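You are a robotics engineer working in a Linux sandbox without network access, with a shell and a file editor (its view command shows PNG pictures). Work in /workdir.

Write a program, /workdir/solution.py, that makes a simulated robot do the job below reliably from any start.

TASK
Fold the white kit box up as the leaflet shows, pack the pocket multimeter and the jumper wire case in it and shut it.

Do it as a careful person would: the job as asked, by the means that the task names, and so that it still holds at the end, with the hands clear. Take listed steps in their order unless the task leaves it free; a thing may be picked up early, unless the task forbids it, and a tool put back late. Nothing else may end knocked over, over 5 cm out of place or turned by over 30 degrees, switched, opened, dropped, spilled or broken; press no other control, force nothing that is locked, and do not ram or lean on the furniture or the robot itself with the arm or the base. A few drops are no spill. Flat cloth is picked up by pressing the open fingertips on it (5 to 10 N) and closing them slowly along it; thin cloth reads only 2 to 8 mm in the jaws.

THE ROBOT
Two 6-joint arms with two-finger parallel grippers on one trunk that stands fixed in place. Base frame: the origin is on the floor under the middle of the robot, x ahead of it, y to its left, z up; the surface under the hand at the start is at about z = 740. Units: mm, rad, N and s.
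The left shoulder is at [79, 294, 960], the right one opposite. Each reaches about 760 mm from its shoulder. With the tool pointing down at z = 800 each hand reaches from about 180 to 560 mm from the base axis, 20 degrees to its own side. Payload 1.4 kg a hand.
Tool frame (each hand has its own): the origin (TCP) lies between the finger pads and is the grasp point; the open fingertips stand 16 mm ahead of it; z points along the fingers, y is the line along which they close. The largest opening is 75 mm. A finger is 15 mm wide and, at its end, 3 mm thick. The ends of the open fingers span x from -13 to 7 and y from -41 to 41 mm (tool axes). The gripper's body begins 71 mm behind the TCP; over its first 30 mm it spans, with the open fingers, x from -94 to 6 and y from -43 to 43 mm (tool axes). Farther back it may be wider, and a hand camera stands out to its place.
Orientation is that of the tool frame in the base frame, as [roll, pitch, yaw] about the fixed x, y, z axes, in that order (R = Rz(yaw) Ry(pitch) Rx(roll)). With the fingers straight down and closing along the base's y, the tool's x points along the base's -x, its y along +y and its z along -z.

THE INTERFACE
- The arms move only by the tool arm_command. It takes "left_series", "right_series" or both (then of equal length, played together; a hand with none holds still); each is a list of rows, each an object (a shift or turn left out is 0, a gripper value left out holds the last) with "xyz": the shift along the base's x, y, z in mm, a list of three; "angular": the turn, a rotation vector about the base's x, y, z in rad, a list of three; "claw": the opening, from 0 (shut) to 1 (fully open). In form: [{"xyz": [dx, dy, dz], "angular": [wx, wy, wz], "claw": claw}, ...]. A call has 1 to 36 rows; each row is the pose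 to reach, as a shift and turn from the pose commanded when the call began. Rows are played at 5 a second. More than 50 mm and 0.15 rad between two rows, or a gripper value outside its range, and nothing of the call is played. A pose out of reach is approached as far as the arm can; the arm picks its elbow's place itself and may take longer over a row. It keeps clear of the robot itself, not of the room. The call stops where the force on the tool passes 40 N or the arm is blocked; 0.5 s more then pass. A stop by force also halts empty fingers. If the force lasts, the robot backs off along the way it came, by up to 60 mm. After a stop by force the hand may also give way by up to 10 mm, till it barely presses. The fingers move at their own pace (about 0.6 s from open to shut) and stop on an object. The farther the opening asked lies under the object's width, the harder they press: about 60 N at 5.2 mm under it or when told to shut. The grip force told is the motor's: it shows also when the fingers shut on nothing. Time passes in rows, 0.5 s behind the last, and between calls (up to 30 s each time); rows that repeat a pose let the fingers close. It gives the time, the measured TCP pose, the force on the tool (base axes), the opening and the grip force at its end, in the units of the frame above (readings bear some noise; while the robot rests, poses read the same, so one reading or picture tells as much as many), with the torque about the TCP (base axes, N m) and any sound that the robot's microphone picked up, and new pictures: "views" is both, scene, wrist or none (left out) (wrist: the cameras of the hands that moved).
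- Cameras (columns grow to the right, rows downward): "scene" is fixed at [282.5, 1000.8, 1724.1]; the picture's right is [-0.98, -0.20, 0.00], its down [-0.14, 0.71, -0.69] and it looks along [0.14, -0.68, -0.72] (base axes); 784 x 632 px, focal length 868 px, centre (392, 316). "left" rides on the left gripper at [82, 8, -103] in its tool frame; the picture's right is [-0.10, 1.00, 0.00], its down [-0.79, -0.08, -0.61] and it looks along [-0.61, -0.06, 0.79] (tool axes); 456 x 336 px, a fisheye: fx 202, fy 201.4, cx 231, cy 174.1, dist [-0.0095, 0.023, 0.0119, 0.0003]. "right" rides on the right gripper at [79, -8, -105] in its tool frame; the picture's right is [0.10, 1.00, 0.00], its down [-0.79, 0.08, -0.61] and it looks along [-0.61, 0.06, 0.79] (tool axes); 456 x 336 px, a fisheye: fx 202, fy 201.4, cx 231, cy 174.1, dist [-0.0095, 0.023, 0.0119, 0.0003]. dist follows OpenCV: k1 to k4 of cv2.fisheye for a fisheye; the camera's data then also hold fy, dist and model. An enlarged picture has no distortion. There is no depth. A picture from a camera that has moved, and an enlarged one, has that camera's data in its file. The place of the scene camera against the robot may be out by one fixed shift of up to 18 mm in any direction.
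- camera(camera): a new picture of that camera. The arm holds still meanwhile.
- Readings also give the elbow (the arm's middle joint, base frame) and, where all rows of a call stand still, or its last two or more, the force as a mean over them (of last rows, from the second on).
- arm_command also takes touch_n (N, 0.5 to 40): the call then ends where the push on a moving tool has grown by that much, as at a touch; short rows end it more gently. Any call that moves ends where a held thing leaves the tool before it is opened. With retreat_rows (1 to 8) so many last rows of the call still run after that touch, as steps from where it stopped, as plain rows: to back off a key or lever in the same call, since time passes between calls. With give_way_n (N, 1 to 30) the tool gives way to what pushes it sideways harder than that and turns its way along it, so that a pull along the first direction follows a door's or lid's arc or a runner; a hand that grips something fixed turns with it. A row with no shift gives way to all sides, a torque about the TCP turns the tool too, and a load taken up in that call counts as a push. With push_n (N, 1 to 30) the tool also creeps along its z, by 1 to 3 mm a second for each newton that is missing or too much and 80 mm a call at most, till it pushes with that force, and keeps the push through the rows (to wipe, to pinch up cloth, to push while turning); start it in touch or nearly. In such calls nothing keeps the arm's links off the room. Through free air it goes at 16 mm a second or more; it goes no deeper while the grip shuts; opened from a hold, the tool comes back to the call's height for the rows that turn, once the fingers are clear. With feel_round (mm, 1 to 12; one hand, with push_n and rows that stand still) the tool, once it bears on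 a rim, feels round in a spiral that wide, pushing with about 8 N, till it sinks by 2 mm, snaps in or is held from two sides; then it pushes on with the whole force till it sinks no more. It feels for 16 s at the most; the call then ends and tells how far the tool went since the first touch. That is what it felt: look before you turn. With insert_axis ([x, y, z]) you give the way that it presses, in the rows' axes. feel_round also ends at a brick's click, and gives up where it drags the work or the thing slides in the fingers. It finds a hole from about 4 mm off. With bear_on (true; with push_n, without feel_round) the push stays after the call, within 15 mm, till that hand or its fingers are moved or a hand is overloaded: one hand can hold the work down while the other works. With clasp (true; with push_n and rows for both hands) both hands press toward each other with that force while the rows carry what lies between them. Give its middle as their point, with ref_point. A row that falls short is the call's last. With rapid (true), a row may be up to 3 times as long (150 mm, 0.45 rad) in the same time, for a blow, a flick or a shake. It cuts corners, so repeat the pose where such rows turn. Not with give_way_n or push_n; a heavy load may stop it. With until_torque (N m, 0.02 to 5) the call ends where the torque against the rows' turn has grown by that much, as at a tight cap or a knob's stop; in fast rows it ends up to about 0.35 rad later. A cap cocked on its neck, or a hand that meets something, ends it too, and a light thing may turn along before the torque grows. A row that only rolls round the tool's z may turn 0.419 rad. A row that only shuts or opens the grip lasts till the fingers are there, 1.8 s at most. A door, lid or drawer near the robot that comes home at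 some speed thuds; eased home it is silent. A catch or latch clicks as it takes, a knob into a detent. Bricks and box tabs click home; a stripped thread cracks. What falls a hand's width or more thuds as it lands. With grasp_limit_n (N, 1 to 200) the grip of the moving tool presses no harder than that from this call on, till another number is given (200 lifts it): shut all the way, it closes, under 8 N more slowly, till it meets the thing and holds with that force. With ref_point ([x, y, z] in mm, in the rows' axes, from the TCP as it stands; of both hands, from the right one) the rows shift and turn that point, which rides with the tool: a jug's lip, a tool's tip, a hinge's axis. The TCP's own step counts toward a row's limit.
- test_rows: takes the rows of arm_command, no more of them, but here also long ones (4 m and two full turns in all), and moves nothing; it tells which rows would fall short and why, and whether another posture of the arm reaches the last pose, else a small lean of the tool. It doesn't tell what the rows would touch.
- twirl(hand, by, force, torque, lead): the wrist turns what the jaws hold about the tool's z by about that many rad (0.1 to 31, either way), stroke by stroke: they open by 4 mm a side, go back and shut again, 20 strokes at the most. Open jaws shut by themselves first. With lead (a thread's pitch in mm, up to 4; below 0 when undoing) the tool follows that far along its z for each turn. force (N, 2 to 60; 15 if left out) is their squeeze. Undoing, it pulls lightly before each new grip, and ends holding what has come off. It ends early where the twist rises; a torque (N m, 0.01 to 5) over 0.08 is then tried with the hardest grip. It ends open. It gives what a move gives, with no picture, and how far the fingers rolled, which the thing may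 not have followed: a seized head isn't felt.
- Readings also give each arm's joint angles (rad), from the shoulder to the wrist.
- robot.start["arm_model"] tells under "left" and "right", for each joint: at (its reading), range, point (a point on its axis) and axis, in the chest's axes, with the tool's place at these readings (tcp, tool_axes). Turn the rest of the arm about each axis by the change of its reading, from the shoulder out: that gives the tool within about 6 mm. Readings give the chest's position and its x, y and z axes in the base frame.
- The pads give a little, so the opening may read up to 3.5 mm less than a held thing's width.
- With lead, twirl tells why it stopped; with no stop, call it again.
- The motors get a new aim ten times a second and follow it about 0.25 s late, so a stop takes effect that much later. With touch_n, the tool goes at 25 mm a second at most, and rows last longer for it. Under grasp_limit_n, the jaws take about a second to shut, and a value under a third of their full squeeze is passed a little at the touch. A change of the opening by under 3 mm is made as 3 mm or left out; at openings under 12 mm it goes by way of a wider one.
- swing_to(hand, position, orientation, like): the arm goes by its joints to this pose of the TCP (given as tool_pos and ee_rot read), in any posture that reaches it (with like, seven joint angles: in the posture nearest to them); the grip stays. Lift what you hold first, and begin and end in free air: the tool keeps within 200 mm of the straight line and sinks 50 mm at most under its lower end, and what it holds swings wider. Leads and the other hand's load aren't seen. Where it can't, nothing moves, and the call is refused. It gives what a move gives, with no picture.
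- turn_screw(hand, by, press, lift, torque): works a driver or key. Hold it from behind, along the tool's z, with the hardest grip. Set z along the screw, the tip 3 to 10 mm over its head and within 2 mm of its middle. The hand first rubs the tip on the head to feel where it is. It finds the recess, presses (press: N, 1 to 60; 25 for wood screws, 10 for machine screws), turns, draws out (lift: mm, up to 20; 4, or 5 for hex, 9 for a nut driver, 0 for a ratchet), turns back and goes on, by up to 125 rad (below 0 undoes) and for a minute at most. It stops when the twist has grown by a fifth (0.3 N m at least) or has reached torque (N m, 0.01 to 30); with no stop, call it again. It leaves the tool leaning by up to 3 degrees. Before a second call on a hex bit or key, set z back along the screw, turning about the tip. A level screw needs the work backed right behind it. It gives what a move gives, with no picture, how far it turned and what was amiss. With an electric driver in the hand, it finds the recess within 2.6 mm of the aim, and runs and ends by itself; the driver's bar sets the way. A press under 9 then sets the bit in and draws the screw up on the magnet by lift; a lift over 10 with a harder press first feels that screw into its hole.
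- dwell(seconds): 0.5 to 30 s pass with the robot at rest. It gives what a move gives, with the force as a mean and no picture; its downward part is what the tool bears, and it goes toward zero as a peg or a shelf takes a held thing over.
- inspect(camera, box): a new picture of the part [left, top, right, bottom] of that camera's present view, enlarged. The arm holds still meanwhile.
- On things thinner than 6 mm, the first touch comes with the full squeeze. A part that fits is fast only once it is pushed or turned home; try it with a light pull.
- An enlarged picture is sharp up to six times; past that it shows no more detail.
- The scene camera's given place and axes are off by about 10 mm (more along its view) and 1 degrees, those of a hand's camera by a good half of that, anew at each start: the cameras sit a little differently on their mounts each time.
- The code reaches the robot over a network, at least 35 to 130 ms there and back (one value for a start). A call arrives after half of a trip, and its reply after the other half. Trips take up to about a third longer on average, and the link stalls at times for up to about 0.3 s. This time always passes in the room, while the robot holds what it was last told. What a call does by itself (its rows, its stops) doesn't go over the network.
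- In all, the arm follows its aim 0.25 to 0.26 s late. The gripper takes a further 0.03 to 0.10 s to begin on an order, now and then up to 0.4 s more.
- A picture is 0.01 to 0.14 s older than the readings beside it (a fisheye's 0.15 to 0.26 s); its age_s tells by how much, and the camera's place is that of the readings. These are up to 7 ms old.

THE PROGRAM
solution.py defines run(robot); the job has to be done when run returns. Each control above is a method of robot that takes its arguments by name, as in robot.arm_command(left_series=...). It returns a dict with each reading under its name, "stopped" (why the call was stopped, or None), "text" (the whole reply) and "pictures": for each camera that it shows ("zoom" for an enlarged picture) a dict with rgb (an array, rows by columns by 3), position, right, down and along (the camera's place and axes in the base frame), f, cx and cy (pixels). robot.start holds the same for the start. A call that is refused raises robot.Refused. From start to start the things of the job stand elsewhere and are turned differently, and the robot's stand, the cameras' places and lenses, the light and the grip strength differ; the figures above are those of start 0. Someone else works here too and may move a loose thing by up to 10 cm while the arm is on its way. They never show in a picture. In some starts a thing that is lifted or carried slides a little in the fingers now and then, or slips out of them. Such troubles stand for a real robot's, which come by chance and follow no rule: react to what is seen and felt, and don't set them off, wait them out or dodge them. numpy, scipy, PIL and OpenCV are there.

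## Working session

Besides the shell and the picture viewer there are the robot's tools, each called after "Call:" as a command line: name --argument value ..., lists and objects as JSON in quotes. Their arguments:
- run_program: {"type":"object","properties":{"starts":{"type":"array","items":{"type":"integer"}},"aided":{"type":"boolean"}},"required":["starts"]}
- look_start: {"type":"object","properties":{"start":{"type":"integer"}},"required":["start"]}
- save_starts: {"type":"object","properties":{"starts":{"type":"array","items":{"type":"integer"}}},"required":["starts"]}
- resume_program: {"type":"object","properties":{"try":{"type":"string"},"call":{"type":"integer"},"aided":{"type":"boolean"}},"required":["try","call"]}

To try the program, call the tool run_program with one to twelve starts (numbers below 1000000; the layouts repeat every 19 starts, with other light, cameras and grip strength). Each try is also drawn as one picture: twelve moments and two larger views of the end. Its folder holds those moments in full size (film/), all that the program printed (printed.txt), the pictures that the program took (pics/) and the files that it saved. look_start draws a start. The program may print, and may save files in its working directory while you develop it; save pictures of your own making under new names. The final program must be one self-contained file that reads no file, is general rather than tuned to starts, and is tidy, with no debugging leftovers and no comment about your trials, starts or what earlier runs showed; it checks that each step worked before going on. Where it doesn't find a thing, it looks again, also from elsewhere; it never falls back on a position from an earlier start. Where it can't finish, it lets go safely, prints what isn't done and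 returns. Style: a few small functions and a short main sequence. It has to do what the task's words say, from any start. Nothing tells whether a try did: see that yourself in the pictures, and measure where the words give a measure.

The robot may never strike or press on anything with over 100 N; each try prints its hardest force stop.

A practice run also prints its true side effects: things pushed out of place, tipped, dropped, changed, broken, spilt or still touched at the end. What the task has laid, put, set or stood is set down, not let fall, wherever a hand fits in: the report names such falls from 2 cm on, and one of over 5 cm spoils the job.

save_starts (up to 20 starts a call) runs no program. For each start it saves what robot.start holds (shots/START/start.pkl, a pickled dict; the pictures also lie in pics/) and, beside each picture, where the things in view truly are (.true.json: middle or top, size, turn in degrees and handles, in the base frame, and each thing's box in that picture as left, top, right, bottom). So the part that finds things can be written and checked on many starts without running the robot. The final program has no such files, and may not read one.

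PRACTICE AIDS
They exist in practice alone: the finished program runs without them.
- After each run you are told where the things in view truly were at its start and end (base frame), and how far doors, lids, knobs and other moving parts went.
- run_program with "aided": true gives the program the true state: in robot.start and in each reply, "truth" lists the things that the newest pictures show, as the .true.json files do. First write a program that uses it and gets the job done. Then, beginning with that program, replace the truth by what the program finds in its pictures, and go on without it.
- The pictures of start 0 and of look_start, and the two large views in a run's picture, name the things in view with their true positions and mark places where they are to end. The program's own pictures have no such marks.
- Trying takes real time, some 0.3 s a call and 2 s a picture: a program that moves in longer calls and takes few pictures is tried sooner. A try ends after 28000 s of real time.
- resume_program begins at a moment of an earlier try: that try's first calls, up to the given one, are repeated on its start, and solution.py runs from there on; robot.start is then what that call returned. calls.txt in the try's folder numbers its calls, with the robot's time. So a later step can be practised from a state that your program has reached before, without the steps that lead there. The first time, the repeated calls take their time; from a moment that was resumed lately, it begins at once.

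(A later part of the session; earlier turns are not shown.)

```bash
cd /workdir && grep -n "right back ear" runs/093_start19/log.txt | tail -1; tail -62 runs/093_start19/log.txt | cut -c1-210
```

```text
127:[884.6] #44 fold_ear right back ear 175/180s1 174/178s1 > rbe=87 386,59,-0.7 | d1,3,0.5 
 plan look z[-0.0,-0.0,-1.0]x[0.01,1.0,-0.0] 18.1 joints
[820.8] #42 fold_ear left back ear 172/174s2 171/174s1 > lbe=88 386,58,-0.9 | d1,4,0.6 
 plan fold the right back ear left 27.0 -90.0 -1 0 150 21.5 strain
 plan hold the box z[0.29,0.49,-0.82]x[0.46,-0.82,-0.33] 16.4 strain
 look 43 81/122s1 387,58,-1.3 rs=91 ls=93 rfe=89 lfe=87 rbe=-16 lbe=88 fw=91 wt=80 iw=99 | d0,4,1.0 
 [873.9] peak l [71.7 40.7 28. ][73.4 39.7 28. ] e[-0.9 1.4 -3.3][0.1 0.4 0. ] w2.0 F[ 1 1 -1] t | d1,4,1.0 rbe=149
 plan look z[-0.01,-0.26,-0.97]x[0.02,0.97,-0.26] 25.0 strain
[884.6] #44 fold_ear right back ear 175/180s1 174/178s1 > rbe=87 386,59,-0.7 | d1,3,0.5 
 plan raise the right lid wing left 65 0 -1 25.0 strain
 look 45 170/192s1 387,60,-0.8 rs=91 ls=92 rfe=89 lfe=87 rbe=87 lbe=87 fw=92 wt=80 iw=99 | d-0,1,0.5 
 [899.8]  closed l [120.8 223.2 -6.8][ 73.1 222.9 -3.2] e[-3.7 -0.1 -6.8][-0.2 0.6 0.3] w47.9 F[ 8 -2 25] t[0 0 0 0 0 0] 
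 [909.5] rocked l [118.2 222.8 8.6][ 73.2 222.7 -3.6] e[-3.7 -0.2 -9.2][-0.7 1.1 0. ] w46.6 F[ 2 0 25] t[0 0 0 0 0 0] | d0,1,0.6 rlw=25
 [921.5]  closed l [120.5 223.1 -6.8][ 72.1 222.7 -3.1] e[-4.3 -0.2 -6.8][-0.3 0.7 0.5] w48.6 F[ 8 0 25] t[0 0 0 0 0 0] 
 [933.3] rocked l [116.5 221.9 11. ][ 84.1 221.9 -3.2] e[ 1.7 -0.9 -11.2][-1.2 -0.3 -0.4] w35.4 F[ 3 0 20] t[0 0 0 0 0 0] | d0,1,0.6 rlw=37
STOP 935.1 row 2 (left hand): the arm was blocked (hand on something outsid [] 2/2 q [ 10  43 120  17  87 -78] dq [ 0  6  4 15 -7  3] gap 143 F [ 1 -1  0]
STOP 939.4 row 7 (right hand): the arm was blocked (hand on something outsi [] 7/7 q [ 59  45 118   4  85 -53] dq [ 0  6  4 15 -4  3] gap 142 F [1 1 0]
 [956.5]  closed l [118.4 223.2 -7.3][ 71.7 222.5 -3.6] e[-5.5 -0.3 -7.3][0. 0.9 0.8] w46.9 F[ 6 0 24] t[0 0 0 0 0 0] 
 [968.3] rocked l [114.8 222.5 10.7][ 83. 222.3 -3.2] e[ 0.3 -0.5 -11.5][-0.9 -0.3 0.2] w34.7 F[ 2 1 19] t[0 0 0 0 0 0] | d-0,1,0.5 rlw=45
STOP 970.1 row 2 (left hand): the arm was blocked (hand on something outsid [] 2/2 q [ 10  43 120  17  87 -78] dq [ 0  6  4 16 -7  3] gap 144 F [1 0 0]
 plan bend the right lid wing left 65 0 -1 25.0 strain
 look 46 179/198s1 387,60,-0.8 rs=91 ls=92 rfe=89 lfe=87 rbe=87 lbe=86 fw=93 wt=80 iw=99 rlw=20 | d-0,1,0.5 fw=90
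 [994.6]  pinched l [ 91.5 222.9 23.9][ 89.5 222.9 24.2] e[-3.4 -0.1 -5.3][-0.1 0.9 0.2] w2.0 F[ 2 0 -1] t 
 [999.0] in l [ 75.4 223.3 20.8][ 62.5 223.3 12.6] e[-2.6 0.3 -3.7][-0.4 0.4 0.1] w15.3 F[4 1 0] t | d-1,2,0.9 fw=90 rlw=122
 [1012.0] peak l [ 49.8 223.8 3.5][ 28.4 223.7 4. ] e[-15.8 0.5 -6.3][0.5 3.4 0.2] w21.4 F[-1 -2 16] t | d-1,2,0.9 fw=90 rlw=172
 plan look z[-0.0,-0.0,-1.0]x[0.01,1.0,-0.0] 25.0 joints
[1018.3] #47 bend right lid wing 193/196s2 193/196s1 > rlw=82 385,59,-0.2 | d1,2,0.4 rlw=172
 plan bend the right lid wing left 65 0 -1 25.0 strain
 look 48 184/221s2 385,60,-0.3 rs=91 ls=92 rfe=89 lfe=87 rbe=86 lbe=86 fw=92 wt=81 iw=99 rlw=84 | d1,2,0.5 
 [1037.0]  pinched l [ 92.4 223.3 27.4][ 90.4 223.3 27.7] e[-1.9 0.1 2.1][0.4 0.5 0.1] w2.0 F[-3 0 2] t 
 [1041.3] in l [ 70.2 224.5 20.6][ 57.5 224.6 12.7] e[-7.5 1.3 -3.6][0.4 1.4 0.2] w15.0 F[ 0 -1 2] t | d1,2,0.7 rlw=134
 [1054.3] peak l [ 49. 224.6 -1.6][ 26.2 224.6 -1. ] e[-17.3 1.4 -11.4][0.2 3.5 0.1] w22.8 F[ 0 0 14] t | d1,2,0.7 rlw=103
 plan look z[-0.0,-0.0,-1.0]x[0.01,1.0,-0.0] 25.0 strain
[1060.7] #49 bend right lid wing 191/196s2 191/196s0 > 384,59,-0.0 | d3,2,0.4 wt=78 rlw=103
 plan bend the right lid wing left 65 0 -1 25.0 strain
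 look 50 227/288s3 386,60,-0.2 rs=90 ls=91 rfe=88 lfe=87 rbe=84 lbe=85 fw=92 wt=81 iw=99 rlw=87 | d0,2,0.5 rbe=87 lbe=87 wt=78
 [1078.0]  pinched l [ 84.1 223. 30.6][ 80.5 223. 31.2] e[-8.8 -0.2 5.2][0.5 2.1 0.2] w3.7 F[-1 0 2] t 
 [1082.3] in l [ 66.6 224. 17.9][ 53.6 224.1 10.3] e[-11. 0.9 -6.1][ 0.1 2.6 -0. ] w15.0 F[ 2 -1 2] t | d0,2,0.6 rbe=87 lbe=87 wt=78 rlw=143
 [1095.3] peak l [ 49.8 224.7 -1.8][ 27. 224.7 -1.3] e[-16.5 1.5 -11.7][0.2 3.3 0.1] w22.8 F[ 0 -1 13] t | d0,2,0.6 rbe=87 wt=78 rlw=103
 plan look z[-0.0,-0.0,-1.0]x[0.0,1.0,-0.0] 25.0 strain
[1101.7] #51 bend right lid wing 191/196s2 191/196s0 > 384,59,-0.0 | d2,3,0.4 rbe=87 lbe=87 wt=78 rlw=103
 plan bend the right lid wing left 65 0 -1 25.0 strain
 look 52 222/287s2 385,60,-0.2 rs=90 ls=91 rfe=88 lfe=87 rbe=82 lbe=84 fw=92 wt=81 iw=99 rlw=86 | d1,2,0.6 rbe=87 lbe=87 fw=90 wt=78
 [1119.2]  pinched l [ 89.5 223.9 28.4][ 86.1 223.9 28.8] e[-4.2 0.7 2.9][0.3 0.7 0.1] w3.4 F[0 0 0] t 
 [1123.7] in l [ 70.1 224.2 18.8][ 57.3 224.3 11. ] e[-7.6 1.1 -5.4][0.1 1.6 0.1] w15.0 F[1 0 3] t | d1,2,0.8 rbe=87 lbe=87 fw=90 wt=78 rlw=136
 [1136.7] peak l [ 50.1 225.1 -1.5][ 27.3 225. -1.1] e[-16.3 1.8 -11.5][0.5 3.1 0.1] w22.8 F[ 1 1 14] t | d1,2,0.8 rbe=87 lbe=87 fw=90 wt=78 rlw=103
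 plan look z[-0.0,-0.0,-1.0]x[0.0,1.0,-0.0] 25.0 strain
[1143.0] #53 bend right lid wing 191/194s2 192/194s0 > 384,59,0.0 | d2,2,0.5 rbe=87 lbe=87 wt=78 rlw=103
 plan bend the right lid wing left 65 0 -1 25.0 strain
 look 54 189/229s2 385,60,-0.0 rs=90 ls=92 rfe=88 lfe=87 rbe=80 lbe=83 fw=92 wt=81 iw=99 rlw=84 | d1,1,0.5 rbe=87 lbe=87 fw=90 wt=78
 [1160.1]  pinched l [ 92.2 222.6 27.7][ 89.5 222.6 28. ] e[-2.5 -0.6 2.3][0.5 0.5 0.1] w2.7 F[-1 -1 1] t 
 [1164.3] in l [ 69.2 223.1 19.6][ 56.3 223.2 11.8] e[-8.6 0.1 -4.6][-0.1 1.7 -0. ] w15.0 F[0 0 2] t | d1,1,0.5 rbe=87 lbe=87 fw=90 wt=78 rlw=137
 [1177.4] peak l [ 49.3 224.6 -1.7][ 27. 224.6 -1.1] e[-16.8 1.4 -11.6][0.1 3.4 0.2] w22.4 F[ 1 0 14] t | d1,1,0.5 rbe=87 lbe=87 fw=90 wt=78 rlw=103
 plan look z[-0.0,-0.0,-1.0]x[0.0,1.0,-0.0] 25.0 strain
[1183.8] #55 bend right lid wing 193/195s2 193/195s0 > 384,59,0.2 | d2,2,0.4 rbe=87 lbe=87 wt=78 rlw=103
 plan bend the right lid wing left 65 0 -1 25.0 strain
 look 56 197/243s2 385,60,0.1 rs=90 ls=92 rfe=88 lfe=87 rbe=78 lbe=82 fw=92 wt=82 iw=99 rlw=85 | d1,2,0.5 rbe=87 lbe=87 wt=78
 [1200.6]  pinched l [ 92.3 222.8 26.8][ 89.6 222.8 27.1] e[-2.2 -0.4 1.4][0.3 0.6 0.1] w2.7 F[4 0 1] t 
 [1205.1] in l [ 68.9 223.6 18.9][ 56. 223.6 11.2] e[-8.8 0.5 -5.2][-0. 2.1 0.1] w15.0 F[0 0 4] t | d1,2,0.7 rbe=87 lbe=87 wt=78 rlw=141
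 [1218.1] peak l [ 50.6 224.3 -1.6][ 28.2 224.3 -1.1] e[-15.6 1. -11.5][0.3 3.2 0. ] w22.4 F[ 0 0 13] t | d1,2,0.7 rbe=87 lbe=87 wt=78 rlw=103
 plan look z[0.0,-0.0,-1.0]x[-0.0,1.0,-0.0] 25.0 strain
[1224.4] #57 bend right lid wing 192/195s2 192/195s0 > 384,59,0.3 | d2,2,0.5 rbe=87 lbe=87 wt=78 rlw=103
PRINT Stopped, as the right lid wing is not in its place. Not done: folding the box up, packing it, shutting it
```

```bash
cd /workdir && for d in runs/091_* runs/093_*; do echo $d; grep -E "peak.*(lw=|l \[ *-?[2-9][0-9]\.[0-9]* 2)|bend (right|left) lid wing [0-9]" $d/log.txt | cut -c1-170 | head -5; done; diff dev/src_089/d_folding.py src/d_folding.py
```

```text
runs/091_start10
[1041.2] #44 bend right lid wing 196/199s7 197/198s3 > rlw=24 357,40,10.4 | d3,4,1.0 
 [1111.2] peak l [ 47.3 210.3 3.5][ 25.1 210.2 4.1] e[-18.6 2. -6.3][0.5 3.6 0.4] w22.2 F[ 1 0 11] t | d5,4,1.4 rlw=172
[1117.3] #48 bend right lid wing 141/143s1 141/143s0 > rlw=102 374,56,5.1 | d6,2,0.5 rlw=172
 [1278.8] peak l [-59.7 211.7 3.9][-37.6 211.9 3.6] e[ 6.8 1.4 -6.3][ 1.1 -1.3 0.4] w22.1 F[-1 0 5] t | d6,2,-0.3 rfe=90 llw=172
[1288.2] #53 bend left lid wing 133/137s1 133/137s0 > llw=103 378,54,-1.9 | d6,3,0.7 rfe=90
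runs/091_start11
[1319.0] #50 bend right lid wing 104/120s7 103/116s3 > rlw=32 365,51,3.7 | d-2,-1,0.8 wt=87 iw=92 rlw=29
 [1406.2] peak l [ 48.9 223.4 1.1][ 27.1 223.4 1.7] e[-16.9 0.1 -8.3][0.3 3.7 0. ] w21.8 F[ 1 -1 12] t | d0,-3,0.8 fw=89 wt=87 iw=92 rlw=172
[1412.2] #54 bend right lid wing 142/143s1 142/143s0 > rlw=102 374,57,-1.1 | d1,-4,-0.3 fw=89 wt=87 iw=92 rlw=172
 [1565.5] peak l [-66.4 211.3 1.7][-44.6 211.2 1.6] e[-0.1 0.8 -7.9][ 0.9 -1.7 -0.2] w21.8 F[-3 0 7] t | d3,-4,-0.6 wt=87 iw=92 llw=172
[1575.0] #59 bend left lid wing 145/145s1 146/146s0 > llw=104 375,55,-3.3 | d1,-4,-0.1 fw=89 wt=87 iw=92
runs/091_start13
 [1284.1] peak l [ 40.8 223.8 -6.1][ 19.5 223.6 -5. ] e[-24.3 0.6 -15.1][-0.2 5.1 0.5] w21.4 F[2 0 9] t | d-41,-8,7.0 lfe=90 rlw=67
[1290.0] #45 bend right lid wing 68/176s4 123/126s6 125/126s1 > rlw=51 368,51,-4.2 | d-5,-0,0.2 lfe=90 fw=90
 [1364.6] peak l [ 61.8 224.5 -1.1][ 38.8 224.4 -1.6] e[ -5.4 1.3 -10.9][-0.2 0.8 0.2] w23.0 F[4 1 6] t | d-9,-1,1.7 lfe=90 rlw=163
[1370.5] #49 bend right lid wing 95/100s2 94/97s1 > rlw=97 394,59,-8.1 | d-6,-3,-0.0 lfe=90 rlw=163
 [1518.3] peak l [-59.3 213.4 2. ][-37.9 213.5 1.8] e[ 6.9 3. -7.5][ 1.2 -1.4 0.2] w21.4 F[0 0 5] t | d-3,-4,-0.8 lfe=90 llw=172
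runs/091_start14
runs/091_start17
[962.2] #40 bend right lid wing 145/158s2 144/159s2 > rlw=16 378,60,0.9 | d6,3,0.1 fw=90
 [1129.8] peak l [ 40.4 211.5 -3.5][ 20. 211.4 -2.5] e[-24.3 3.2 -13.1][0.3 4.9 0.4] w20.4 F[3 0 8] t | d-28,1,7.8 fw=90 rlw=69
[1135.9] #43 bend right lid wing 8/150s2 126/129s5 125/128s1 > rlw=53 353,63,6.9 | d5,3,0.3 lbe=87 fw=90 rlw=69
 [1223.1] peak l [ 55.5 210.8 -0.2][ 33.1 210.7 -0.2] e[-10.9 2.5 -10.3][0.3 2.2 0.1] w22.4 F[2 0 8] t | d4,6,2.4 rlw=172
[1229.1] #47 bend right lid wing 165/172s2 169/172s1 > rlw=97 381,61,1.3 | d6,3,0.3 fw=90 rlw=172
runs/091_start18
 [1043.1] peak l [ 45.4 225. -1.9][ 23.3 224.9 -1.2] e[-20.4 1.7 -11.9][0.3 3.9 0.4] w22.1 F[2 0 8] t | d-41,-2,4.1 wt=81 iw=98 rlw=65
[1049.2] #42 bend right lid wing 44/182s2 122/124s6 118/121s1 > rlw=52 344,58,1.5 | d3,1,0.4 fw=90 wt=81 iw=98
 [1133.2] peak l [ 60.2 224.3 0.9][ 38.1 224.2 0.6] e[-6.4 1.1 -9.6][0.1 1.2 0.1] w22.1 F[3 0 9] t | d2,1,1.4 wt=81 iw=98 rlw=172
[1139.3] #46 bend right lid wing 148/150s2 148/150s1 > rlw=102 380,54,-0.6 | d4,-0,-0.1 wt=81 iw=98 rlw=172
 [1252.6] peak l [-59.7 212.7 3.9][-37.4 212.9 3.6] e[ 7. 2.4 -6.4][ 0.9 -1.1 0.3] w22.3 F[-1 -1 4] t | d5,-2,-0.5 wt=81 iw=98 llw=172
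runs/091_start3
runs/091_start4
 [1033.5] peak l [ 44.1 224.7 -3. ][ 23.3 224.5 -2.2] e[-21. 1.4 -12.1][-0.1 4.2 0.3] w20.8 F[3 0 9] t | d-36,-1,5.5 rlw=71
[1039.5] #38 bend right lid wing 48/167s2 112/116s5 114/117s1 > rlw=54 356,60,-1.3 | d1,1,0.3 
 [1123.6] peak l [ 56.1 225.3 -0.6][ 34.1 225.2 -0.6] e[-10.2 2. -10.2][0.2 1.8 0.2] w22.0 F[ 2 0 10] t | d-2,3,2.0 wt=80 rlw=172
[1129.7] #42 bend right lid wing 112/128s2 112/127s1 > rlw=108 387,56,-4.1 | d-1,-0,0.1 wt=80 rlw=172
 [1289.1] peak l [-55.9 214.1 3.9][-33.1 214.2 3.9] e[10.8 3.6 -5.5][ 1.3 -1.9 0.2] w22.8 F[0 0 6] t | d2,-2,-0.8 wt=80 llw=172
runs/091_start5
[955.1] #40 bend right lid wing 157/166s2 151/166s1 > rlw=14 382,54,-0.8 | d-1,1,0.5 fw=90
[1121.2] #43 bend right lid wing 208/210s7 209/210s2 > rlw=33 374,52,4.8 | d-5,0,0.7 fw=90 rlw=37
 [1186.8] peak l [ 74.8 224.7 0.4][ 51.5 224.7 -1. ] e[ 6.9 1.5 -10.4][ 0.1 -1.5 0.2] w23.3 F[6 1 6] t | d-5,1,2.8 lbe=87 rlw=96
[1192.8] #47 bend right lid wing 145/151s5 147/150s1 > rlw=64 380,55,0.8 | d-3,0,0.4 lbe=87 rlw=96
 [1225.6] peak l [ 47.9 225.6 2.7][ 25.8 225.4 3.4] e[-17.9 2.3 -7.1][0.3 3.8 0.5] w22.1 F[ 2 0 11] t | d-1,-1,1.4 lbe=87 fw=90 rlw=172
runs/091_start7
 [1041.6] peak l [ 23. 224.4 -1.3][ 43.5 224.5 -2.2] e[-21.4 -0.6 -11.9][-0.3 4.6 0.1] w20.5 F[2 0 8] t | d-41,-5,6.0 fw=90 rlw=66
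[1051.7] #42 bend right lid wing 79/203s4 195/197s6 195/197s1 > rlw=52 357,57,3.6 | d-6,2,-0.0 fw=90
 [1129.1] peak l [ 49.7 223.8 2.7][ 28.1 223.7 3.2] e[-16. 0.5 -7.2][0.3 3.3 0.3] w21.6 F[ 2 0 12] t | d-7,1,0.9 rlw=172
[1135.2] #46 bend right lid wing 146/146s1 145/146s0 > rlw=102 381,57,-0.7 | d-5,0,-0.3 lbe=87 wt=78 rlw=172
 [1250.3] peak l [-55.4 212.7 3.4][-33.8 212.9 3.5] e[10.6 2.4 -6.5][ 0.9 -2.4 0.4] w21.6 F[ 0 -1 3] t | d-4,-0,-0.7 lbe=87 wt=78 llw=172
runs/091_start8
[1070.4] #46 bend right lid wing 20/187s2 160/161s2 159/161s1 > rlw=24 356,59,2.4 | d-6,6,0.6 rfe=90 wt=82 iw=97 rlw=29
 [1157.8] peak l [ 48.1 224.3 2.6][ 26.5 224.2 3.2] e[-17.6 0.9 -7.1][0.7 3.6 0.3] w21.6 F[ 2 -1 12] t | d-10,3,1.3 rfe=90 fw=89 wt=82 iw=97 rlw=172
[1163.7] #50 bend right lid wing 185/187s1 188/189s0 > rlw=103 377,54,-0.9 | d-8,3,0.3 rfe=90 fw=89 wt=82 iw=97 rlw=172
 [1276.6] peak l [-64.7 211.7 2.8][-42.6 211.7 2.8] e[ 1.6 1.4 -7. ][ 0.6 -2. 0.2] w22.1 F[-2 0 8] t | d-6,1,0.0 rfe=90 fw=89 wt=82 iw=97 llw=172
[1285.9] #53 bend left lid wing 147/150s1 151/152s0 > llw=103 377,54,-1.1 | d-8,2,0.3 rfe=90 fw=89 wt=82 iw=97
runs/091_start9
runs/093_start19
 [1012.0] peak l [ 49.8 223.8 3.5][ 28.4 223.7 4. ] e[-15.8 0.5 -6.3][0.5 3.4 0.2] w21.4 F[-1 -2 16] t | d-1,2,0.9 fw=90 rlw=172
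[1018.3] #47 bend right lid wing 193/196s2 193/196s1 > rlw=82 385,59,-0.2 | d1,2,0.4 rlw=172
 [1054.3] peak l [ 49. 224.6 -1.6][ 26.2 224.6 -1. ] e[-17.3 1.4 -11.4][0.2 3.5 0.1] w22.8 F[ 0 0 14] t | d1,2,0.7 rlw=103
[1060.7] #49 bend right lid wing 191/196s2 191/196s0 > 384,59,-0.0 | d3,2,0.4 wt=78 rlw=103
 [1095.3] peak l [ 49.8 224.7 -1.8][ 27. 224.7 -1.3] e[-16.5 1.5 -11.7][0.2 3.3 0.1] w22.8 F[ 0 -1 13] t | d0,2,0.6 rbe=87 wt=78 rlw=103
runs/093_start20
 [954.1] peak l [ 47.6 210.9 -2.4][ 24.5 210.9 -1.7] e[-18.8 2.6 -12.2][ 0.3 3.8 -0. ] w23.1 F[-1 -1 12] t | d-1,-0,1.0 fw=41 wt=32 iw=71 rlw=85
[960.4] #39 bend right lid wing 180/182s5 153/155s2 > fw=55 wt=75 rlw=75 372,48,3.0 | d1,-2,0.3 fw=41 wt=32 iw=71 rlw=85
 [1042.3] peak l [ 47.4 224.2 -2.9][ 24.6 224.2 -2.2] e[-18.8 1. -12.8][0.2 3.8 0.1] w22.8 F[ 1 -1 13] t | d-1,1,1.1 lfe=88 fw=42 wt=32 iw=71 rlw=87
[1048.6] #43 bend right lid wing 153/157s3 153/157s1 > 376,56,-1.1 | d-2,-1,0.2 lfe=88 fw=42 wt=32 iw=71 rlw=87
 [1083.7] peak l [ 47.5 225. -2.7][ 24.4 225. -1.9] e[-18.8 1.8 -12.6][0.1 3.9 0. ] w23.1 F[-1 0 13] t | d-2,-0,0.8 lfe=88 fw=42 wt=32 iw=71 rlw=88
runs/093_start21
 [986.5] peak l [ 51.1 223.2 3.1][ 30.3 223.2 3.5] e[-14.3 0. -6.7][0.2 3.2 0.1] w20.8 F[ 0 0 16] t | d-3,-0,0.8 rfe=90 lfe=90 wt=86 iw=93 rlw=172
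[992.9] #40 bend right lid wing 183/184s2 183/184s1 > rlw=82 381,61,-0.8 | d-2,1,0.3 rfe=90 lfe=90 wt=86 iw=93 rlw=172
 [1028.1] peak l [ 51.5 224.1 -1.1][ 28.8 224.2 -0.7] e[-14.9 0.9 -10.9][ 0.2 2.9 -0.1] w22.7 F[ 0 -1 14] t | d-2,-0,0.4 rfe=90 lfe=90 wt=86 iw=93 rlw=103
[1034.7] #42 bend right lid wing 179/182s2 178/182s0 > rlw=84 380,61,-0.7 | d-1,1,0.4 rfe=90 lfe=90 wt=86 iw=93 rlw=103
 [1071.7] peak l [ 50.8 224.1 -1.8][ 28.1 224.1 -1.4] e[-15.5 0.9 -11.6][ 0.3 3.2 -0.1] w22.7 F[ 1 0 14] t | d-3,0,0.4 rfe=90 lfe=90 lbe=87 fw=89 wt=86 iw=93 rlw=103
runs/093_start22
runs/093_start23
 [201.6] peak l [-40.2 2.8 11. ][-63. 2.7 11.6] e[ 3.4 2.6 -7.1][ 0.4 -0.4 0.4] w22.8 F[ 0 -2 18] t | d1,-2,0.2 ls=152 lfe=-40 lbe=-41
 [925.5] peak l [ 49.6 224.3 0.1][ 27.6 224.2 0.7] e[-16.3 1. -9.2][0.3 3.5 0.1] w22.0 F[ 0 0 16] t | d-3,-1,0.3 rfe=90 lfe=90 rlw=172
[931.7] #38 bend right lid wing 138/177s2 137/177s0 > rlw=82 387,56,-6.6 | d-3,-1,-0.4 rfe=90 lfe=90 rlw=172
 [967.4] peak l [ 50.6 223.1 -4. ][ 27.8 223.2 -3.6] e[-15.8 0. -13.4][-0.2 3.1 -0.2] w22.8 F[ 0 0 13] t | d-2,-3,-0.1 rfe=90 lfe=90 rlw=103
[973.5] #40 bend right lid wing 136/173s2 136/172s0 > 386,56,-6.5 | d-2,-1,-0.2 rfe=90 lfe=90 rlw=103
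runs/093_start25
 [984.0] peak l [ 49. 209.7 1.4][ 25.8 209.6 2.1] e[-17.4 1.4 -8.4][0.4 3.7 0.2] w23.2 F[-2 -1 15] t | d5,0,0.8 fw=42 wt=31 iw=70 rlw=172
[1004.3] #46 bend right lid wing 122/196s2 219/228s9 163/164s2 163/164s0 > lbe=84 rlw=83 376,43,-2.9 | d7,2,-0.0 ls=89 lbe=87 fw=42 wt=31 iw=70
 [1053.5] peak l [ 49.4 223.9 -3.1][ 27. 224. -2.5] e[-16.7 0.8 -13. ][ 0.1 3.5 -0.1] w22.4 F[ 0 0 14] t | d5,1,0.2 lbe=87 fw=42 wt=31 iw=70 rlw=103
[1059.7] #48 bend right lid wing 125/149s2 125/149s0 > 377,41,-3.0 | d6,3,0.3 lbe=87 fw=42 wt=31 iw=70 rlw=103
 [1093.0] peak l [ 49.4 224.9 -2.8][ 26.7 224.9 -2.4] e[-17. 1.7 -12.8][0.2 3.1 0. ] w22.7 F[ 0 0 13] t | d5,1,0.2 lbe=87 fw=42 wt=31 iw=70 rlw=103
runs/093_start28
 [878.9] peak l [ 47.7 224.7 1. ][ 26.1 224.6 1.7] e[-17.9 1.3 -8.2][0.6 3.9 0.3] w21.6 F[ 0 0 15] t | d-0,-4,0.6 rlw=172
[885.0] #36 bend right lid wing 174/174s2 172/173s0 > rlw=82 373,54,-3.0 | d2,-3,-0.1 rlw=172
 [920.4] peak l [ 46.8 223.5 -3.6][ 25.9 223.5 -2.9] e[-18.4 0.3 -12.7][-0.1 3.8 0. ] w20.9 F[ 1 -2 14] t | d2,-4,0.1 rlw=103
[926.4] #38 bend right lid wing 171/174s2 173/174s0 > 373,55,-2.6 | d2,-3,-0.4 rlw=103
 [962.4] peak l [ 47.2 224.2 -3.4][ 24.6 224.2 -2.7] e[-18.9 1. -12.5][0.1 3.8 0. ] w22.6 F[ 0 0 13] t | d2,-4,0.2 rlw=103
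runs/093_start31
 [939.7] peak l [ 54. 224.1 1. ][ 32.6 224.1 1.2] e[-11.9 0.8 -8.6][ 0.3 2.4 -0.1] w21.4 F[ 0 -1 16] t | d-4,-0,1.6 wt=82 rlw=172
[945.8] #36 bend right lid wing 175/180s2 175/180s1 > rlw=102 397,53,0.6 | d-3,0,0.1 
 [1099.6] peak l [-62.3 213.1 3.2][-40.8 213.1 2.7] e[ 4.1 2.6 -6.6][ 0.9 -0.8 -0. ] w21.5 F[ 1 0 12] t | d1,0,-0.2 llw=172
[1109.9] #41 bend left lid wing 141/142s2 141/142s0 > llw=83 384,57,-1.5 | d-1,1,0.2 
 [1148.8] peak l [-42.3 216.2 -0.4][-21.4 216.5 0.5] e[22.7 5.6 -9.5][ 2.1 -4.5 0.9] w20.9 F[ 3 -1 5] t | d-0,0,0.0 llw=103
runs/093_start33
runs/093_start34
 [1033.9] peak l [ 51.3 224.2 1.2][ 29.5 224.1 1.6] e[-14.7 0.9 -8.3][0.5 3. 0.2] w21.8 F[ 0 0 16] t | d4,-0,1.4 lfe=90 wt=90 iw=89 rlw=172
[1040.0] #36 bend right lid wing 182/186s2 183/186s0 > rlw=81 381,59,0.4 | d5,0,0.3 lfe=90 wt=90 iw=89 rlw=172
 [1073.4] peak l [ 50.2 224.1 -2.6][ 27.4 224.1 -1.9] e[-16.1 0.9 -12. ][ 0. 3.6 -0. ] w22.8 F[ 0 0 12] t | d6,0,0.9 lfe=90 fw=89 wt=90 iw=89 rlw=103
[1079.6] #38 bend right lid wing 182/185s2 182/185s0 > 380,58,0.5 | d5,1,0.4 lfe=90 wt=90 iw=89 rlw=103
 [1113.8] peak l [ 50.7 224.2 -2.6][ 28.3 224.2 -2.2] e[-15.5 1. -12.2][0.2 3.1 0.2] w22.4 F[ 1 0 12] t | d6,-0,0.9 lfe=90 fw=89 wt=90 iw=89 rlw=103
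runs/093_start35
 [962.3] peak l [ 52. 223.5 1.1][ 30.6 223.5 1.3] e[-13.9 0.3 -8.6][0.4 2.7 0. ] w21.4 F[-1 -1 15] t | d3,-0,0.7 rlw=172
[968.6] #40 bend right lid wing 190/195s2 181/195s0 > rlw=82 380,53,-1.9 | d5,0,0.1 fw=90 rlw=172
 [1005.1] peak l [ 51.2 224.1 -2.5][ 28.5 224.1 -2.1] e[-15.2 0.9 -12.1][0.2 2.9 0.1] w22.7 F[ 0 0 12] t | d4,-0,0.2 fw=90 rlw=103
[1011.5] #42 bend right lid wing 188/194s2 186/194s0 > 379,53,-1.4 | d5,-0,-0.2 fw=90 rlw=103
 [1048.8] peak l [ 51.3 224. -2.6][ 28.6 224. -2.3] e[-15.1 0.8 -12.3][ 0.1 2.9 -0. ] w22.7 F[ 0 1 14] t | d4,-0,0.1 fw=90 rlw=103
runs/093_start36
 [907.9] peak l [ 52.4 208.5 2. ][ 30.8 208.6 2.3] e[-13.5 0.2 -8. ][ 0.6 2.8 -0.1] w21.6 F[-1 -1 16] t | d6,-0,0.9 rlw=172
[914.2] #40 bend right lid wing 178/178s2 180/180s1 > rlw=82 382,59,0.8 | d8,2,0.2 
 [948.6] peak l [ 50.2 224.6 -1.8][ 27.4 224.6 -1.3] e[-16.2 1.4 -11.8][0.2 3.3 0. ] w22.8 F[-1 -1 13] t | d6,-0,0.4 rlw=103
[954.8] #42 bend right lid wing 179/179s2 179/179s0 > 381,59,1.3 | d8,2,-0.0 
 [989.0] peak l [ 49.8 223.7 -2.1][ 27. 223.7 -1.5] e[-16.5 0.5 -12. ][ 0.1 3.4 -0.1] w22.8 F[ 0 -1 14] t | d6,-0,0.5 rlw=103
104a105
> LOW_EDGE = 15  # an edge that lies lower over the table is nipped up before it is taken
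107c108,121
< def nip(rig, name, gap=6, force=22):
---
> def free_edge(box, name):
>     """How far from a panel's crease its free edge lies, and at what angle. The wall's top ends with the inner wall."""
>     if name != 'wall top':
>         return EDGES[name].depth, box.angles[name]
>     x, y, _ = apply(inverse(box.crease(name)) @ box.frames['inner wall'], (0, -179, CARD / 2))
>     return np.hypot(x, y), np.degrees(np.arctan2(y, x))
> 
> 
> def edge_height(box, name):
>     depth, angle = free_edge(box, name)
>     return apply(box.crease(name), depth * ray(angle))[2] - TABLE
> 
> 
> def nip(rig, name, gap=6, force=24):
110c124
<     The first lift is slow, as only the very fingertip has hold. The second one gets lower under the edge."""
---
>     The first lift is short, as only the very fingertip has hold. Each further one gets lower under the edge."""
115,118c129,133
<     def pressing(grasp, lean, opening, share=0):
<         """The outer finger bears this share of the force."""
<         step = grasp.step(rig.box.crease(name), pin, level + lean, opening, 1, -force * Z)
<         return step._replace(at=step.at * (1, 1 - 2 * share, 1))
---
>     def pressing(grasp, lean, opening, inward=0):
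>         """While the hand is level, the outer finger bears some of the force."""
>         crease = rig.box.crease(name)
>         step = grasp.step(crease, pin, level + lean, opening, 1, -force * Z - inward * crease[:3, 0])
>         return step._replace(at=step.at * (1, 1 if lean > 0 else 0.4, 1))
121,125c136,137
<         down = pressing(grasp, -1, width, 0.3)
<         return [down.lifted(50), down.lifted(8), down.lifted(-5), down], [pressing(grasp, rock, depth + 5)]
< 
<     def shutting(*leans, share=0):
<         return [pressing(grasp, lean, width - gap - max(lean - 10, 0) / 4, share)._replace(width=0) for lean in leans]
---
>         down = pressing(grasp, -1, width)
>         return [down.lifted(50), down.lifted(8), down], [pressing(grasp, rock - 3, depth + 5)]
127,128c139,152
<     def lift(pace):
<         rig.move(hand, [down._replace(width=min(arm.width + 3, width))], pace=12)
---
>     def shutting(*leans):
>         """The hand also pushes the edge inward, as hard as the arm's softness that way allows."""
>         choices = [[pressing(grasp, lean, width - gap, inward) for inward in (7, 5, 3, 1.5, 0)] for lean in leans]
>         best = [min(steps, key=arm.softness) for steps in choices]
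>         return [step._replace(width=0, force=step.force / arm.softness(step)) for step in best]
> 
>     def lift(lean):
>         """Returns whether the jaws kept hold of the edge."""
>         nonlocal force
>         (_, near, down), _ = steps(grasp)
>         rig.move(hand, [near], pace=20, rest=1, squeeze=FIRM)
>         rig.settle(hand)
>         rig.move(hand, [down.lifted(-5)], pace=4)
>         stopped = rig.play(hand, [down], pace=14)
131c155
<             rig.play(hand, shutting(-1, share=0.3), pace=14, rest=2, squeeze=10)
---
>             stopped = stopped or rig.play(hand, shutting(-1), pace=14, rest=2, squeeze=16)
135,138c159,164
<         for leans, rest in (((2, 10), 0), ((18, rock), 8)):
<             if arm.width > depth - 12:
<                 rig.play(hand, shutting(*leans), pace, rest)
<         held = arm.width > depth - 12
---
>         for leans, rest in (((2, 8), 0), ((14,), 0), ((lean,), 8)):
>             held = arm.width > depth - 12 and not stopped
>             if held:
>                 stopped = rig.play(hand, shutting(*leans), 4, rest)
>         held = held and bool(stopped or arm.width > depth - 12)
>         force *= 0.88 if stopped else 1
140c166,168
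<         rig.play(hand, [arm.step._replace(width=min(arm.width + 12, WIDEST))], rest=1)
---
>         rig.play(hand, [arm.step._replace(width=min(max(arm.width, depth) + 12, WIDEST))], rest=1)
>         rig.move(hand, [arm.step.lifted(4)], pace=20)
>         arm.trim *= 0
148c176
<     hand, arm = grasp.hand, rig.arms[grasp.hand]
---
>     hand, arm, lifts = grasp.hand, rig.arms[grasp.hand], 0
153,159c181,187
<     (above, near, landing, down), _ = approach(rig, hand, steps, grasp)
<     rig.move(hand, [above, near], pace=20, rest=1, squeeze=FIRM)
<     rig.settle(hand)
<     rig.move(hand, [landing], pace=4)
<     angle = 22 if lift(4) and lift(8) else 8
<     rig.move(hand, [arm.step.lifted(0), arm.step.lifted(45)], pace=20)
<     rig.belief.expect({name: angle / 4, 'inner wall': angle * 0.7} if name == 'wall top' else {name: angle})
---
>     approach(rig, hand, steps, grasp)
>     for _ in range(5):
>         if lifts < 3:
>             lifts += lift(rock if lifts else 0.73 * rock)
>     rig.move(hand, [arm.step.lifted(45)], pace=20)
>     angle = 24 if lifts > 1 else 10
>     rig.belief.expect({name: angle / 4, 'inner wall': angle * 0.75} if name == 'wall top' else {name: angle})
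162c190
< def pinching(grasp, crease, depth, now, lean=84):
---
> def pinching(grasp, box, name, lean=84):
163a192
>     crease, (depth, now) = box.crease(name), free_edge(box, name)
170c199
<         closing.append(step._replace(width=0, force=(2 * inward - 2 * Z) * (width > 11)))
---
>         closing.append(step._replace(width=0, force=2 * inward - 2 * Z if width > 11 else 2.5 * inward))
174,176c203,205
< def grip_card(rig, hand):
<     if not 1 < rig.grip(hand, 0) < 9:
<         raise Failed('the jaws missed the card')
---
> def grip_card(rig, hand, most=9):
>     if not 1 < rig.grip(hand, 0) < most:
>         raise Failed('the card does not lie flat in the jaws')
184c213,216
< def pinch(rig, hand, opened, closing):
---
> def pinch(rig, hand, name, opened, closing):
>     if edge_height(rig.box, name) < 11:
>         raise Failed(f'the {name} lies too low to be taken')
>     rig.belief.expect(rolled(5, 40) if name == 'wall top' else {name: 40}, 12)
192c224
<     grip_card(rig, hand)
---
>     grip_card(rig, hand, 6.5)
203a236,237
>     if edge_height(rig.box, name) < LOW_EDGE:
>         nip(rig, name)
211c245
<             total = moment / radius * ray(angle + 90) * (angle > 120) - push * ray(90 - 0.3 * force)
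---
>             total = moment / radius * ray(angle + 90) * (angle > 120) - push * Y - 2.4 * X * (125 < angle < 160)
214c248
<         opened, closing, bitten = pinching(grasp, crease, depth, rig.box.angles[name])
---
>         opened, closing, bitten = pinching(grasp, rig.box, name)
225,226c259
<     rig.belief.expect({name: 45})
<     pinch(rig, hand, opened, closing)
---
>     pinch(rig, hand, name, opened, closing)
240c273,275
<     depth, alongs, (hand,), *_ = EDGES[name]
---
>     _, alongs, (hand,), *_ = EDGES[name]
>     if edge_height(rig.box, name) < LOW_EDGE:
>         nip(rig, name)
244c279
<         opened, closing, radius = pinching(grasp, crease, depth, rig.box.angles[name])
---
>         opened, closing, radius = pinching(grasp, rig.box, name)
253,254c288
<     rig.belief.expect({name: 45})
<     pinch(rig, hand, opened, closing)
---
>     pinch(rig, hand, name, opened, closing)
307,310d340
< def front_edge_height(box):
<     return apply(box.frames['inner wall'], (0, -179, 0))[2] - TABLE
< 
< 
312a343,345
>     if edge_height(rig.box, 'wall top') < LOW_EDGE:
>         nip(rig, 'wall top')
> 
314,316c347,348
<         box, crease = rig.box, rig.box.crease('wall top')
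<         edge = apply(inverse(crease) @ box.frames['inner wall'], (0, -179, CARD / 2))
<         opened, closing, radius = pinching(grasp, crease, np.hypot(*edge[:2]), np.degrees(np.arctan2(edge[1], edge[0])))
---
>         box = rig.box
>         opened, closing, radius = pinching(grasp, box, 'wall top')
330,331c362
<     rig.belief.expect(rolled(5, 40))
<     pinch(rig, 'right', opened, closing)
---
>     pinch(rig, 'right', 'wall top', opened, closing)
344d374
<         curl = np.clip((box.angles['wall top'] + box.angles['inner wall'] - 35) / 65, 0, 1)  # from an earlier roll
346,347c376,377
<         def at(inward, height, width, lean=90, push=(0, 0)):
<             return grasp.step(crease, np.array([-inward, height, 0]), lean, width, 1, -crease[:3, :3] @ (*push, 0))
---
>         def at(inward, height, width, lean=90, push=(0, 0), finger=1):
>             return grasp.step(crease, np.array([-inward, height, 0]), lean, width, finger, -crease[:3, :3] @ (*push, 0))
352c382
<             return at(-outward, height, 56 - 8 * curl, lean - 30 * curl)
---
>             return at(-outward, height, 56, lean)
354,357c384,396
<         near = behind(box.angles['front wall'], 24, 75)
<         over = [behind(box.angles['front wall'], 10, 75), behind(70, 9, 85), behind(90, 6, 90)]
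<         over += [at(28, 63 - 12 * curl, 56 - 16 * curl, 90 - 28 * curl, (1, 4)),
<                  at(30, 48 - 4 * curl, 56 - 14 * curl, 90 - 18 * curl, (1, 6)), at(29, 36, 48 - 8 * curl, push=(0, 7))]
---
>         def under(wall, off, lean, width, push=(0, 0)):
>             outward, height, _ = 30 * ray(wall) + (CARD / 2 + off) * ray(wall - 90)
>             return at(-outward, height, width, lean, push, -1)
> 
>         now = box.angles['front wall']
>         if box.angles['wall top'] + box.angles['inner wall'] < 70:
>             near = behind(now, 24, 75)
>             over = [behind(now, 10, 75), behind(70, 9, 85), behind(90, 6, 90),
>                     at(28, 63, 56, push=(1, 4)), at(30, 48, 56, push=(1, 6)), at(29, 36, 48, push=(0, 7))]
>         else:  # a wall that is curled already has to be raised by the outer finger
>             near = under(min(now, 55), 12, 55, 74)
>             over = [under(min(now, 55), 0, 55, 74), under(70, 0, 55, 74, (3, -1)), under(90, 0, 55, 74, (4, 0)),
>                     under(90, 0, 55, 44, (4, 0)), under(90, 0, 73, 38, (3, 4)), under(90, 0, 90, 34, (2, 7))]
424c463
<     def spread(widths):
---
>     def spread(*widths):
427c466
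<                 rig.move('left', [rig.arms['left'].step._replace(width=width)], rest=2)
---
>                 rig.move('left', [propping._replace(width=width)], rest=2)
429a469,476
>     def close_up():
>         """Each push drives the left fingertip back a little. Slide it up to the inner wall again."""
>         if not rig.clicks:
>             rig.move('left', [propping.lifted(1)._replace(force=-6 * inward)], pace=16, rest=2)
>             rig.move('left', [propping], pace=16)
>             peek(rig, 'seated', 'left')
> 
>     propping, inward = rig.arms['left'].step, rig.box.frame[:3, 1]
439,440c486,488
<     for offset, force in ((0, 24), (3, 28), (-3, 28), (6, 28), (1, 32), (-6, 28)):
<         step = middle.moved(offset * rig.box.frame[:3, 1])
---
>     for offset, force, width in ((0, 24, 14), (0, 28, 18), (-3, 28, 21), (2, 30, 18), (-5, 30, 14), (4, 28, 21)):
>         step = middle.moved(offset * inward)
>         spread(width)
446c494,496
<         spread((18, 22, 16, 26, 14))
---
>         spread(18, 22, 16, 26, 14)
>         close_up()
>         spread(21, 14)
451,452c501,505
<     rig.move('left', [rig.arms['left'].step._replace(width=14)], rest=2)
<     rig.move('left', [rig.arms['left'].step.lifted(0), rig.arms['left'].step.back(60)], pace=20)
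---
>     rig.move('left', [propping], rest=2)
>     rig.move('left', [propping.lifted(0), propping.back(60)], pace=20)
> 
> 
> LOCKED = {'front wall': 89, 'wall top': 80, 'inner wall': 99}
460c513
<     rig.belief.expect({name: 89, 'wall top': 78, 'inner wall': 101} if rig.clicks else rolled(60, 105), 5)
---
>     rig.belief.expect(LOCKED if rig.clicks else rolled(60, 105), 5)
```

```bash
cd /workdir && grep -n "raise_front" -A16 runs/093_start20/log.txt | cut -c1-230 | head -30; echo; grep -n "raise_front" -A14 runs/093_start25/log.txt | cut -c1-230 | head -24
```

```text
80:[651.2] #29 raise_front front wall 225/248s2 225/250s1 > fw=41 wt=24 iw=4 380,55,2.4 | d1,1,-0.1 fw=45 wt=-2 iw=25
81- plan roll the wall over right 45 -12 1 7.6 arm
82- look 30 139/206s1 380,55,2.6 rs=88 ls=91 rfe=88 lfe=88 rbe=-17 lbe=-17 fw=42 wt=23 iw=4 | d2,1,-0.3 fw=45 wt=-2 iw=25
83- [665.4] over r [-44.6 -54.3 31.2][ -44.7 -102.2 31.7] e[ 0.3 -1.4 -6.1][-0.7 0. -0.1] w47.9 F[0 0 4] t | d2,1,-0.3 fw=86 wt=12 iw=117
84- [671.9] squeezed r [-45.9 -74.2 14.4][-45.9 -82.2 14.4] e[-0.9 1. 4.9][-0.3 0.1 -0.1] w8.0 F[ 0 0 19] t | d1,1,-0.2 fw=91 wt=58 iw=122
85-plan prop the inner wall 9 -2.2 arm
86-PRINT Trying again, as no room to prop the inner wall.
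87- plan look z[-0.01,0.26,-0.97]x[0.04,-0.96,-0.26] 25.0 strain
88- box [375.   31.    3.6] 0.4
89-[686.2] #31 lock_front front wall 100/166s3 136/171s3 140/172s2 > rs=91 fw=85 wt=60 iw=120 374,26,2.2 | d0,13,0.6 fw=91 wt=32 iw=72
90- plan fold the left back ear left -27.0 98.0 -1 40 150 23.5 strain
91- plan hold the box z[-0.02,0.57,-0.82]x[-0.8,-0.5,-0.33] 18.8 wall top
92- look 32 106/112s5 374,39,2.4 rs=91 ls=92 rfe=88 lfe=88 rbe=-16 lbe=-17 fw=89 wt=80 iw=99 | d0,7,0.3 fw=46 wt=35 iw=89
93- [728.6] peak l [-80. 56.2 28.7][-81.5 55.3 28.8] e[-1.2 5.5 -1.4][1. 0.5 0.8] w1.8 F[0 0 0] t | d1,6,0.1 lbe=149 fw=41 wt=35 iw=90
94- plan look z[0.0,-0.0,-1.0]x[-0.04,1.0,-0.0] 25.0 strain
95- box [375.   19.    3.4] 0.36
96-[740.7] #33 fold_ear left back ear 116/166s1 126/182s5 109/155s2 > lbe=88 fw=70 wt=80 iw=99 373,35,2.7 | d1,11,-0.0 fw=41 wt=35 iw=90

94:[699.3] #35 raise_front front wall 243/265s3 240/264s1 > fw=39 wt=27 iw=3 380,59,-1.6 | d7,0,-0.3 fw=45 wt=-1 iw=24
95- plan roll the wall over right 45 -12 1 5.9 arm
96- look 36 162/208s1 379,59,-1.7 rs=89 ls=91 rfe=88 lfe=89 rbe=-13 lbe=-14 fw=40 wt=26 iw=4 | d8,0,-0.2 ls=88 fw=45 wt=-1 iw=24
97- [713.2] over r [-44.8 -54.4 31.4][ -45.2 -102.5 31.8] e[ 0. -1.7 -5.9][-0.5 0.1 -0.5] w48.1 F[1 0 5] t | d8,0,-0.1 ls=88 fw=88 wt=13 iw=113
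98- [719.3] squeezed r [-46.1 -76.1 14.5][-46.2 -84.2 14.5] e[-1.1 -0.9 5. ][-0.4 0.2 -0.4] w8.1 F[-1 1 19] t | d8,0,-0.1 fw=91 wt=57 iw=122
99-plan prop the inner wall 9 -3.0 arm
100-PRINT Trying again, as no room to prop the inner wall.
101- plan look z[0.01,0.26,-0.97]x[-0.03,-0.97,-0.26] 25.0 strain
102- box [372.   34.   -0.7] 0.39
103-[732.5] #37 lock_front front wall 122/174s8 137/174s3 137/174s2 > fw=93 wt=60 iw=120 372,30,-1.9 | d7,14,0.5 ls=89 fw=91 wt=31 iw=70
104- plan fold the left back ear left -27.0 90.0 -1 20 150 15.8 joints
105- plan hold the box z[-0.27,0.51,-0.82]x[-0.5,-0.8,-0.33] 15.8 right side
106- look 38 101/110s5 374,43,-1.9 rs=91 ls=92 rfe=88 lfe=89 rbe=-13 lbe=-14 fw=89 wt=80 iw=99 | d6,7,0.5 rfe=93 lfe=94 fw=46 wt=35 iw=90
107- [776.5] peak l [-78.1 57.6 30.9][-79.7 56.6 30.9] e[ 0.6 6.7 -0.4][1.5 0.1 0.7] w1.9 F[ 0 0 -2] t | d7,7,-0.1 z743.0 rfe=100 lfe=96 lbe=148 fw=46 wt=35 iw=90
108- plan look z[-0.0,-0.0,-1.0]x[0.03,1.0,-0.0] 25.0 strain
```

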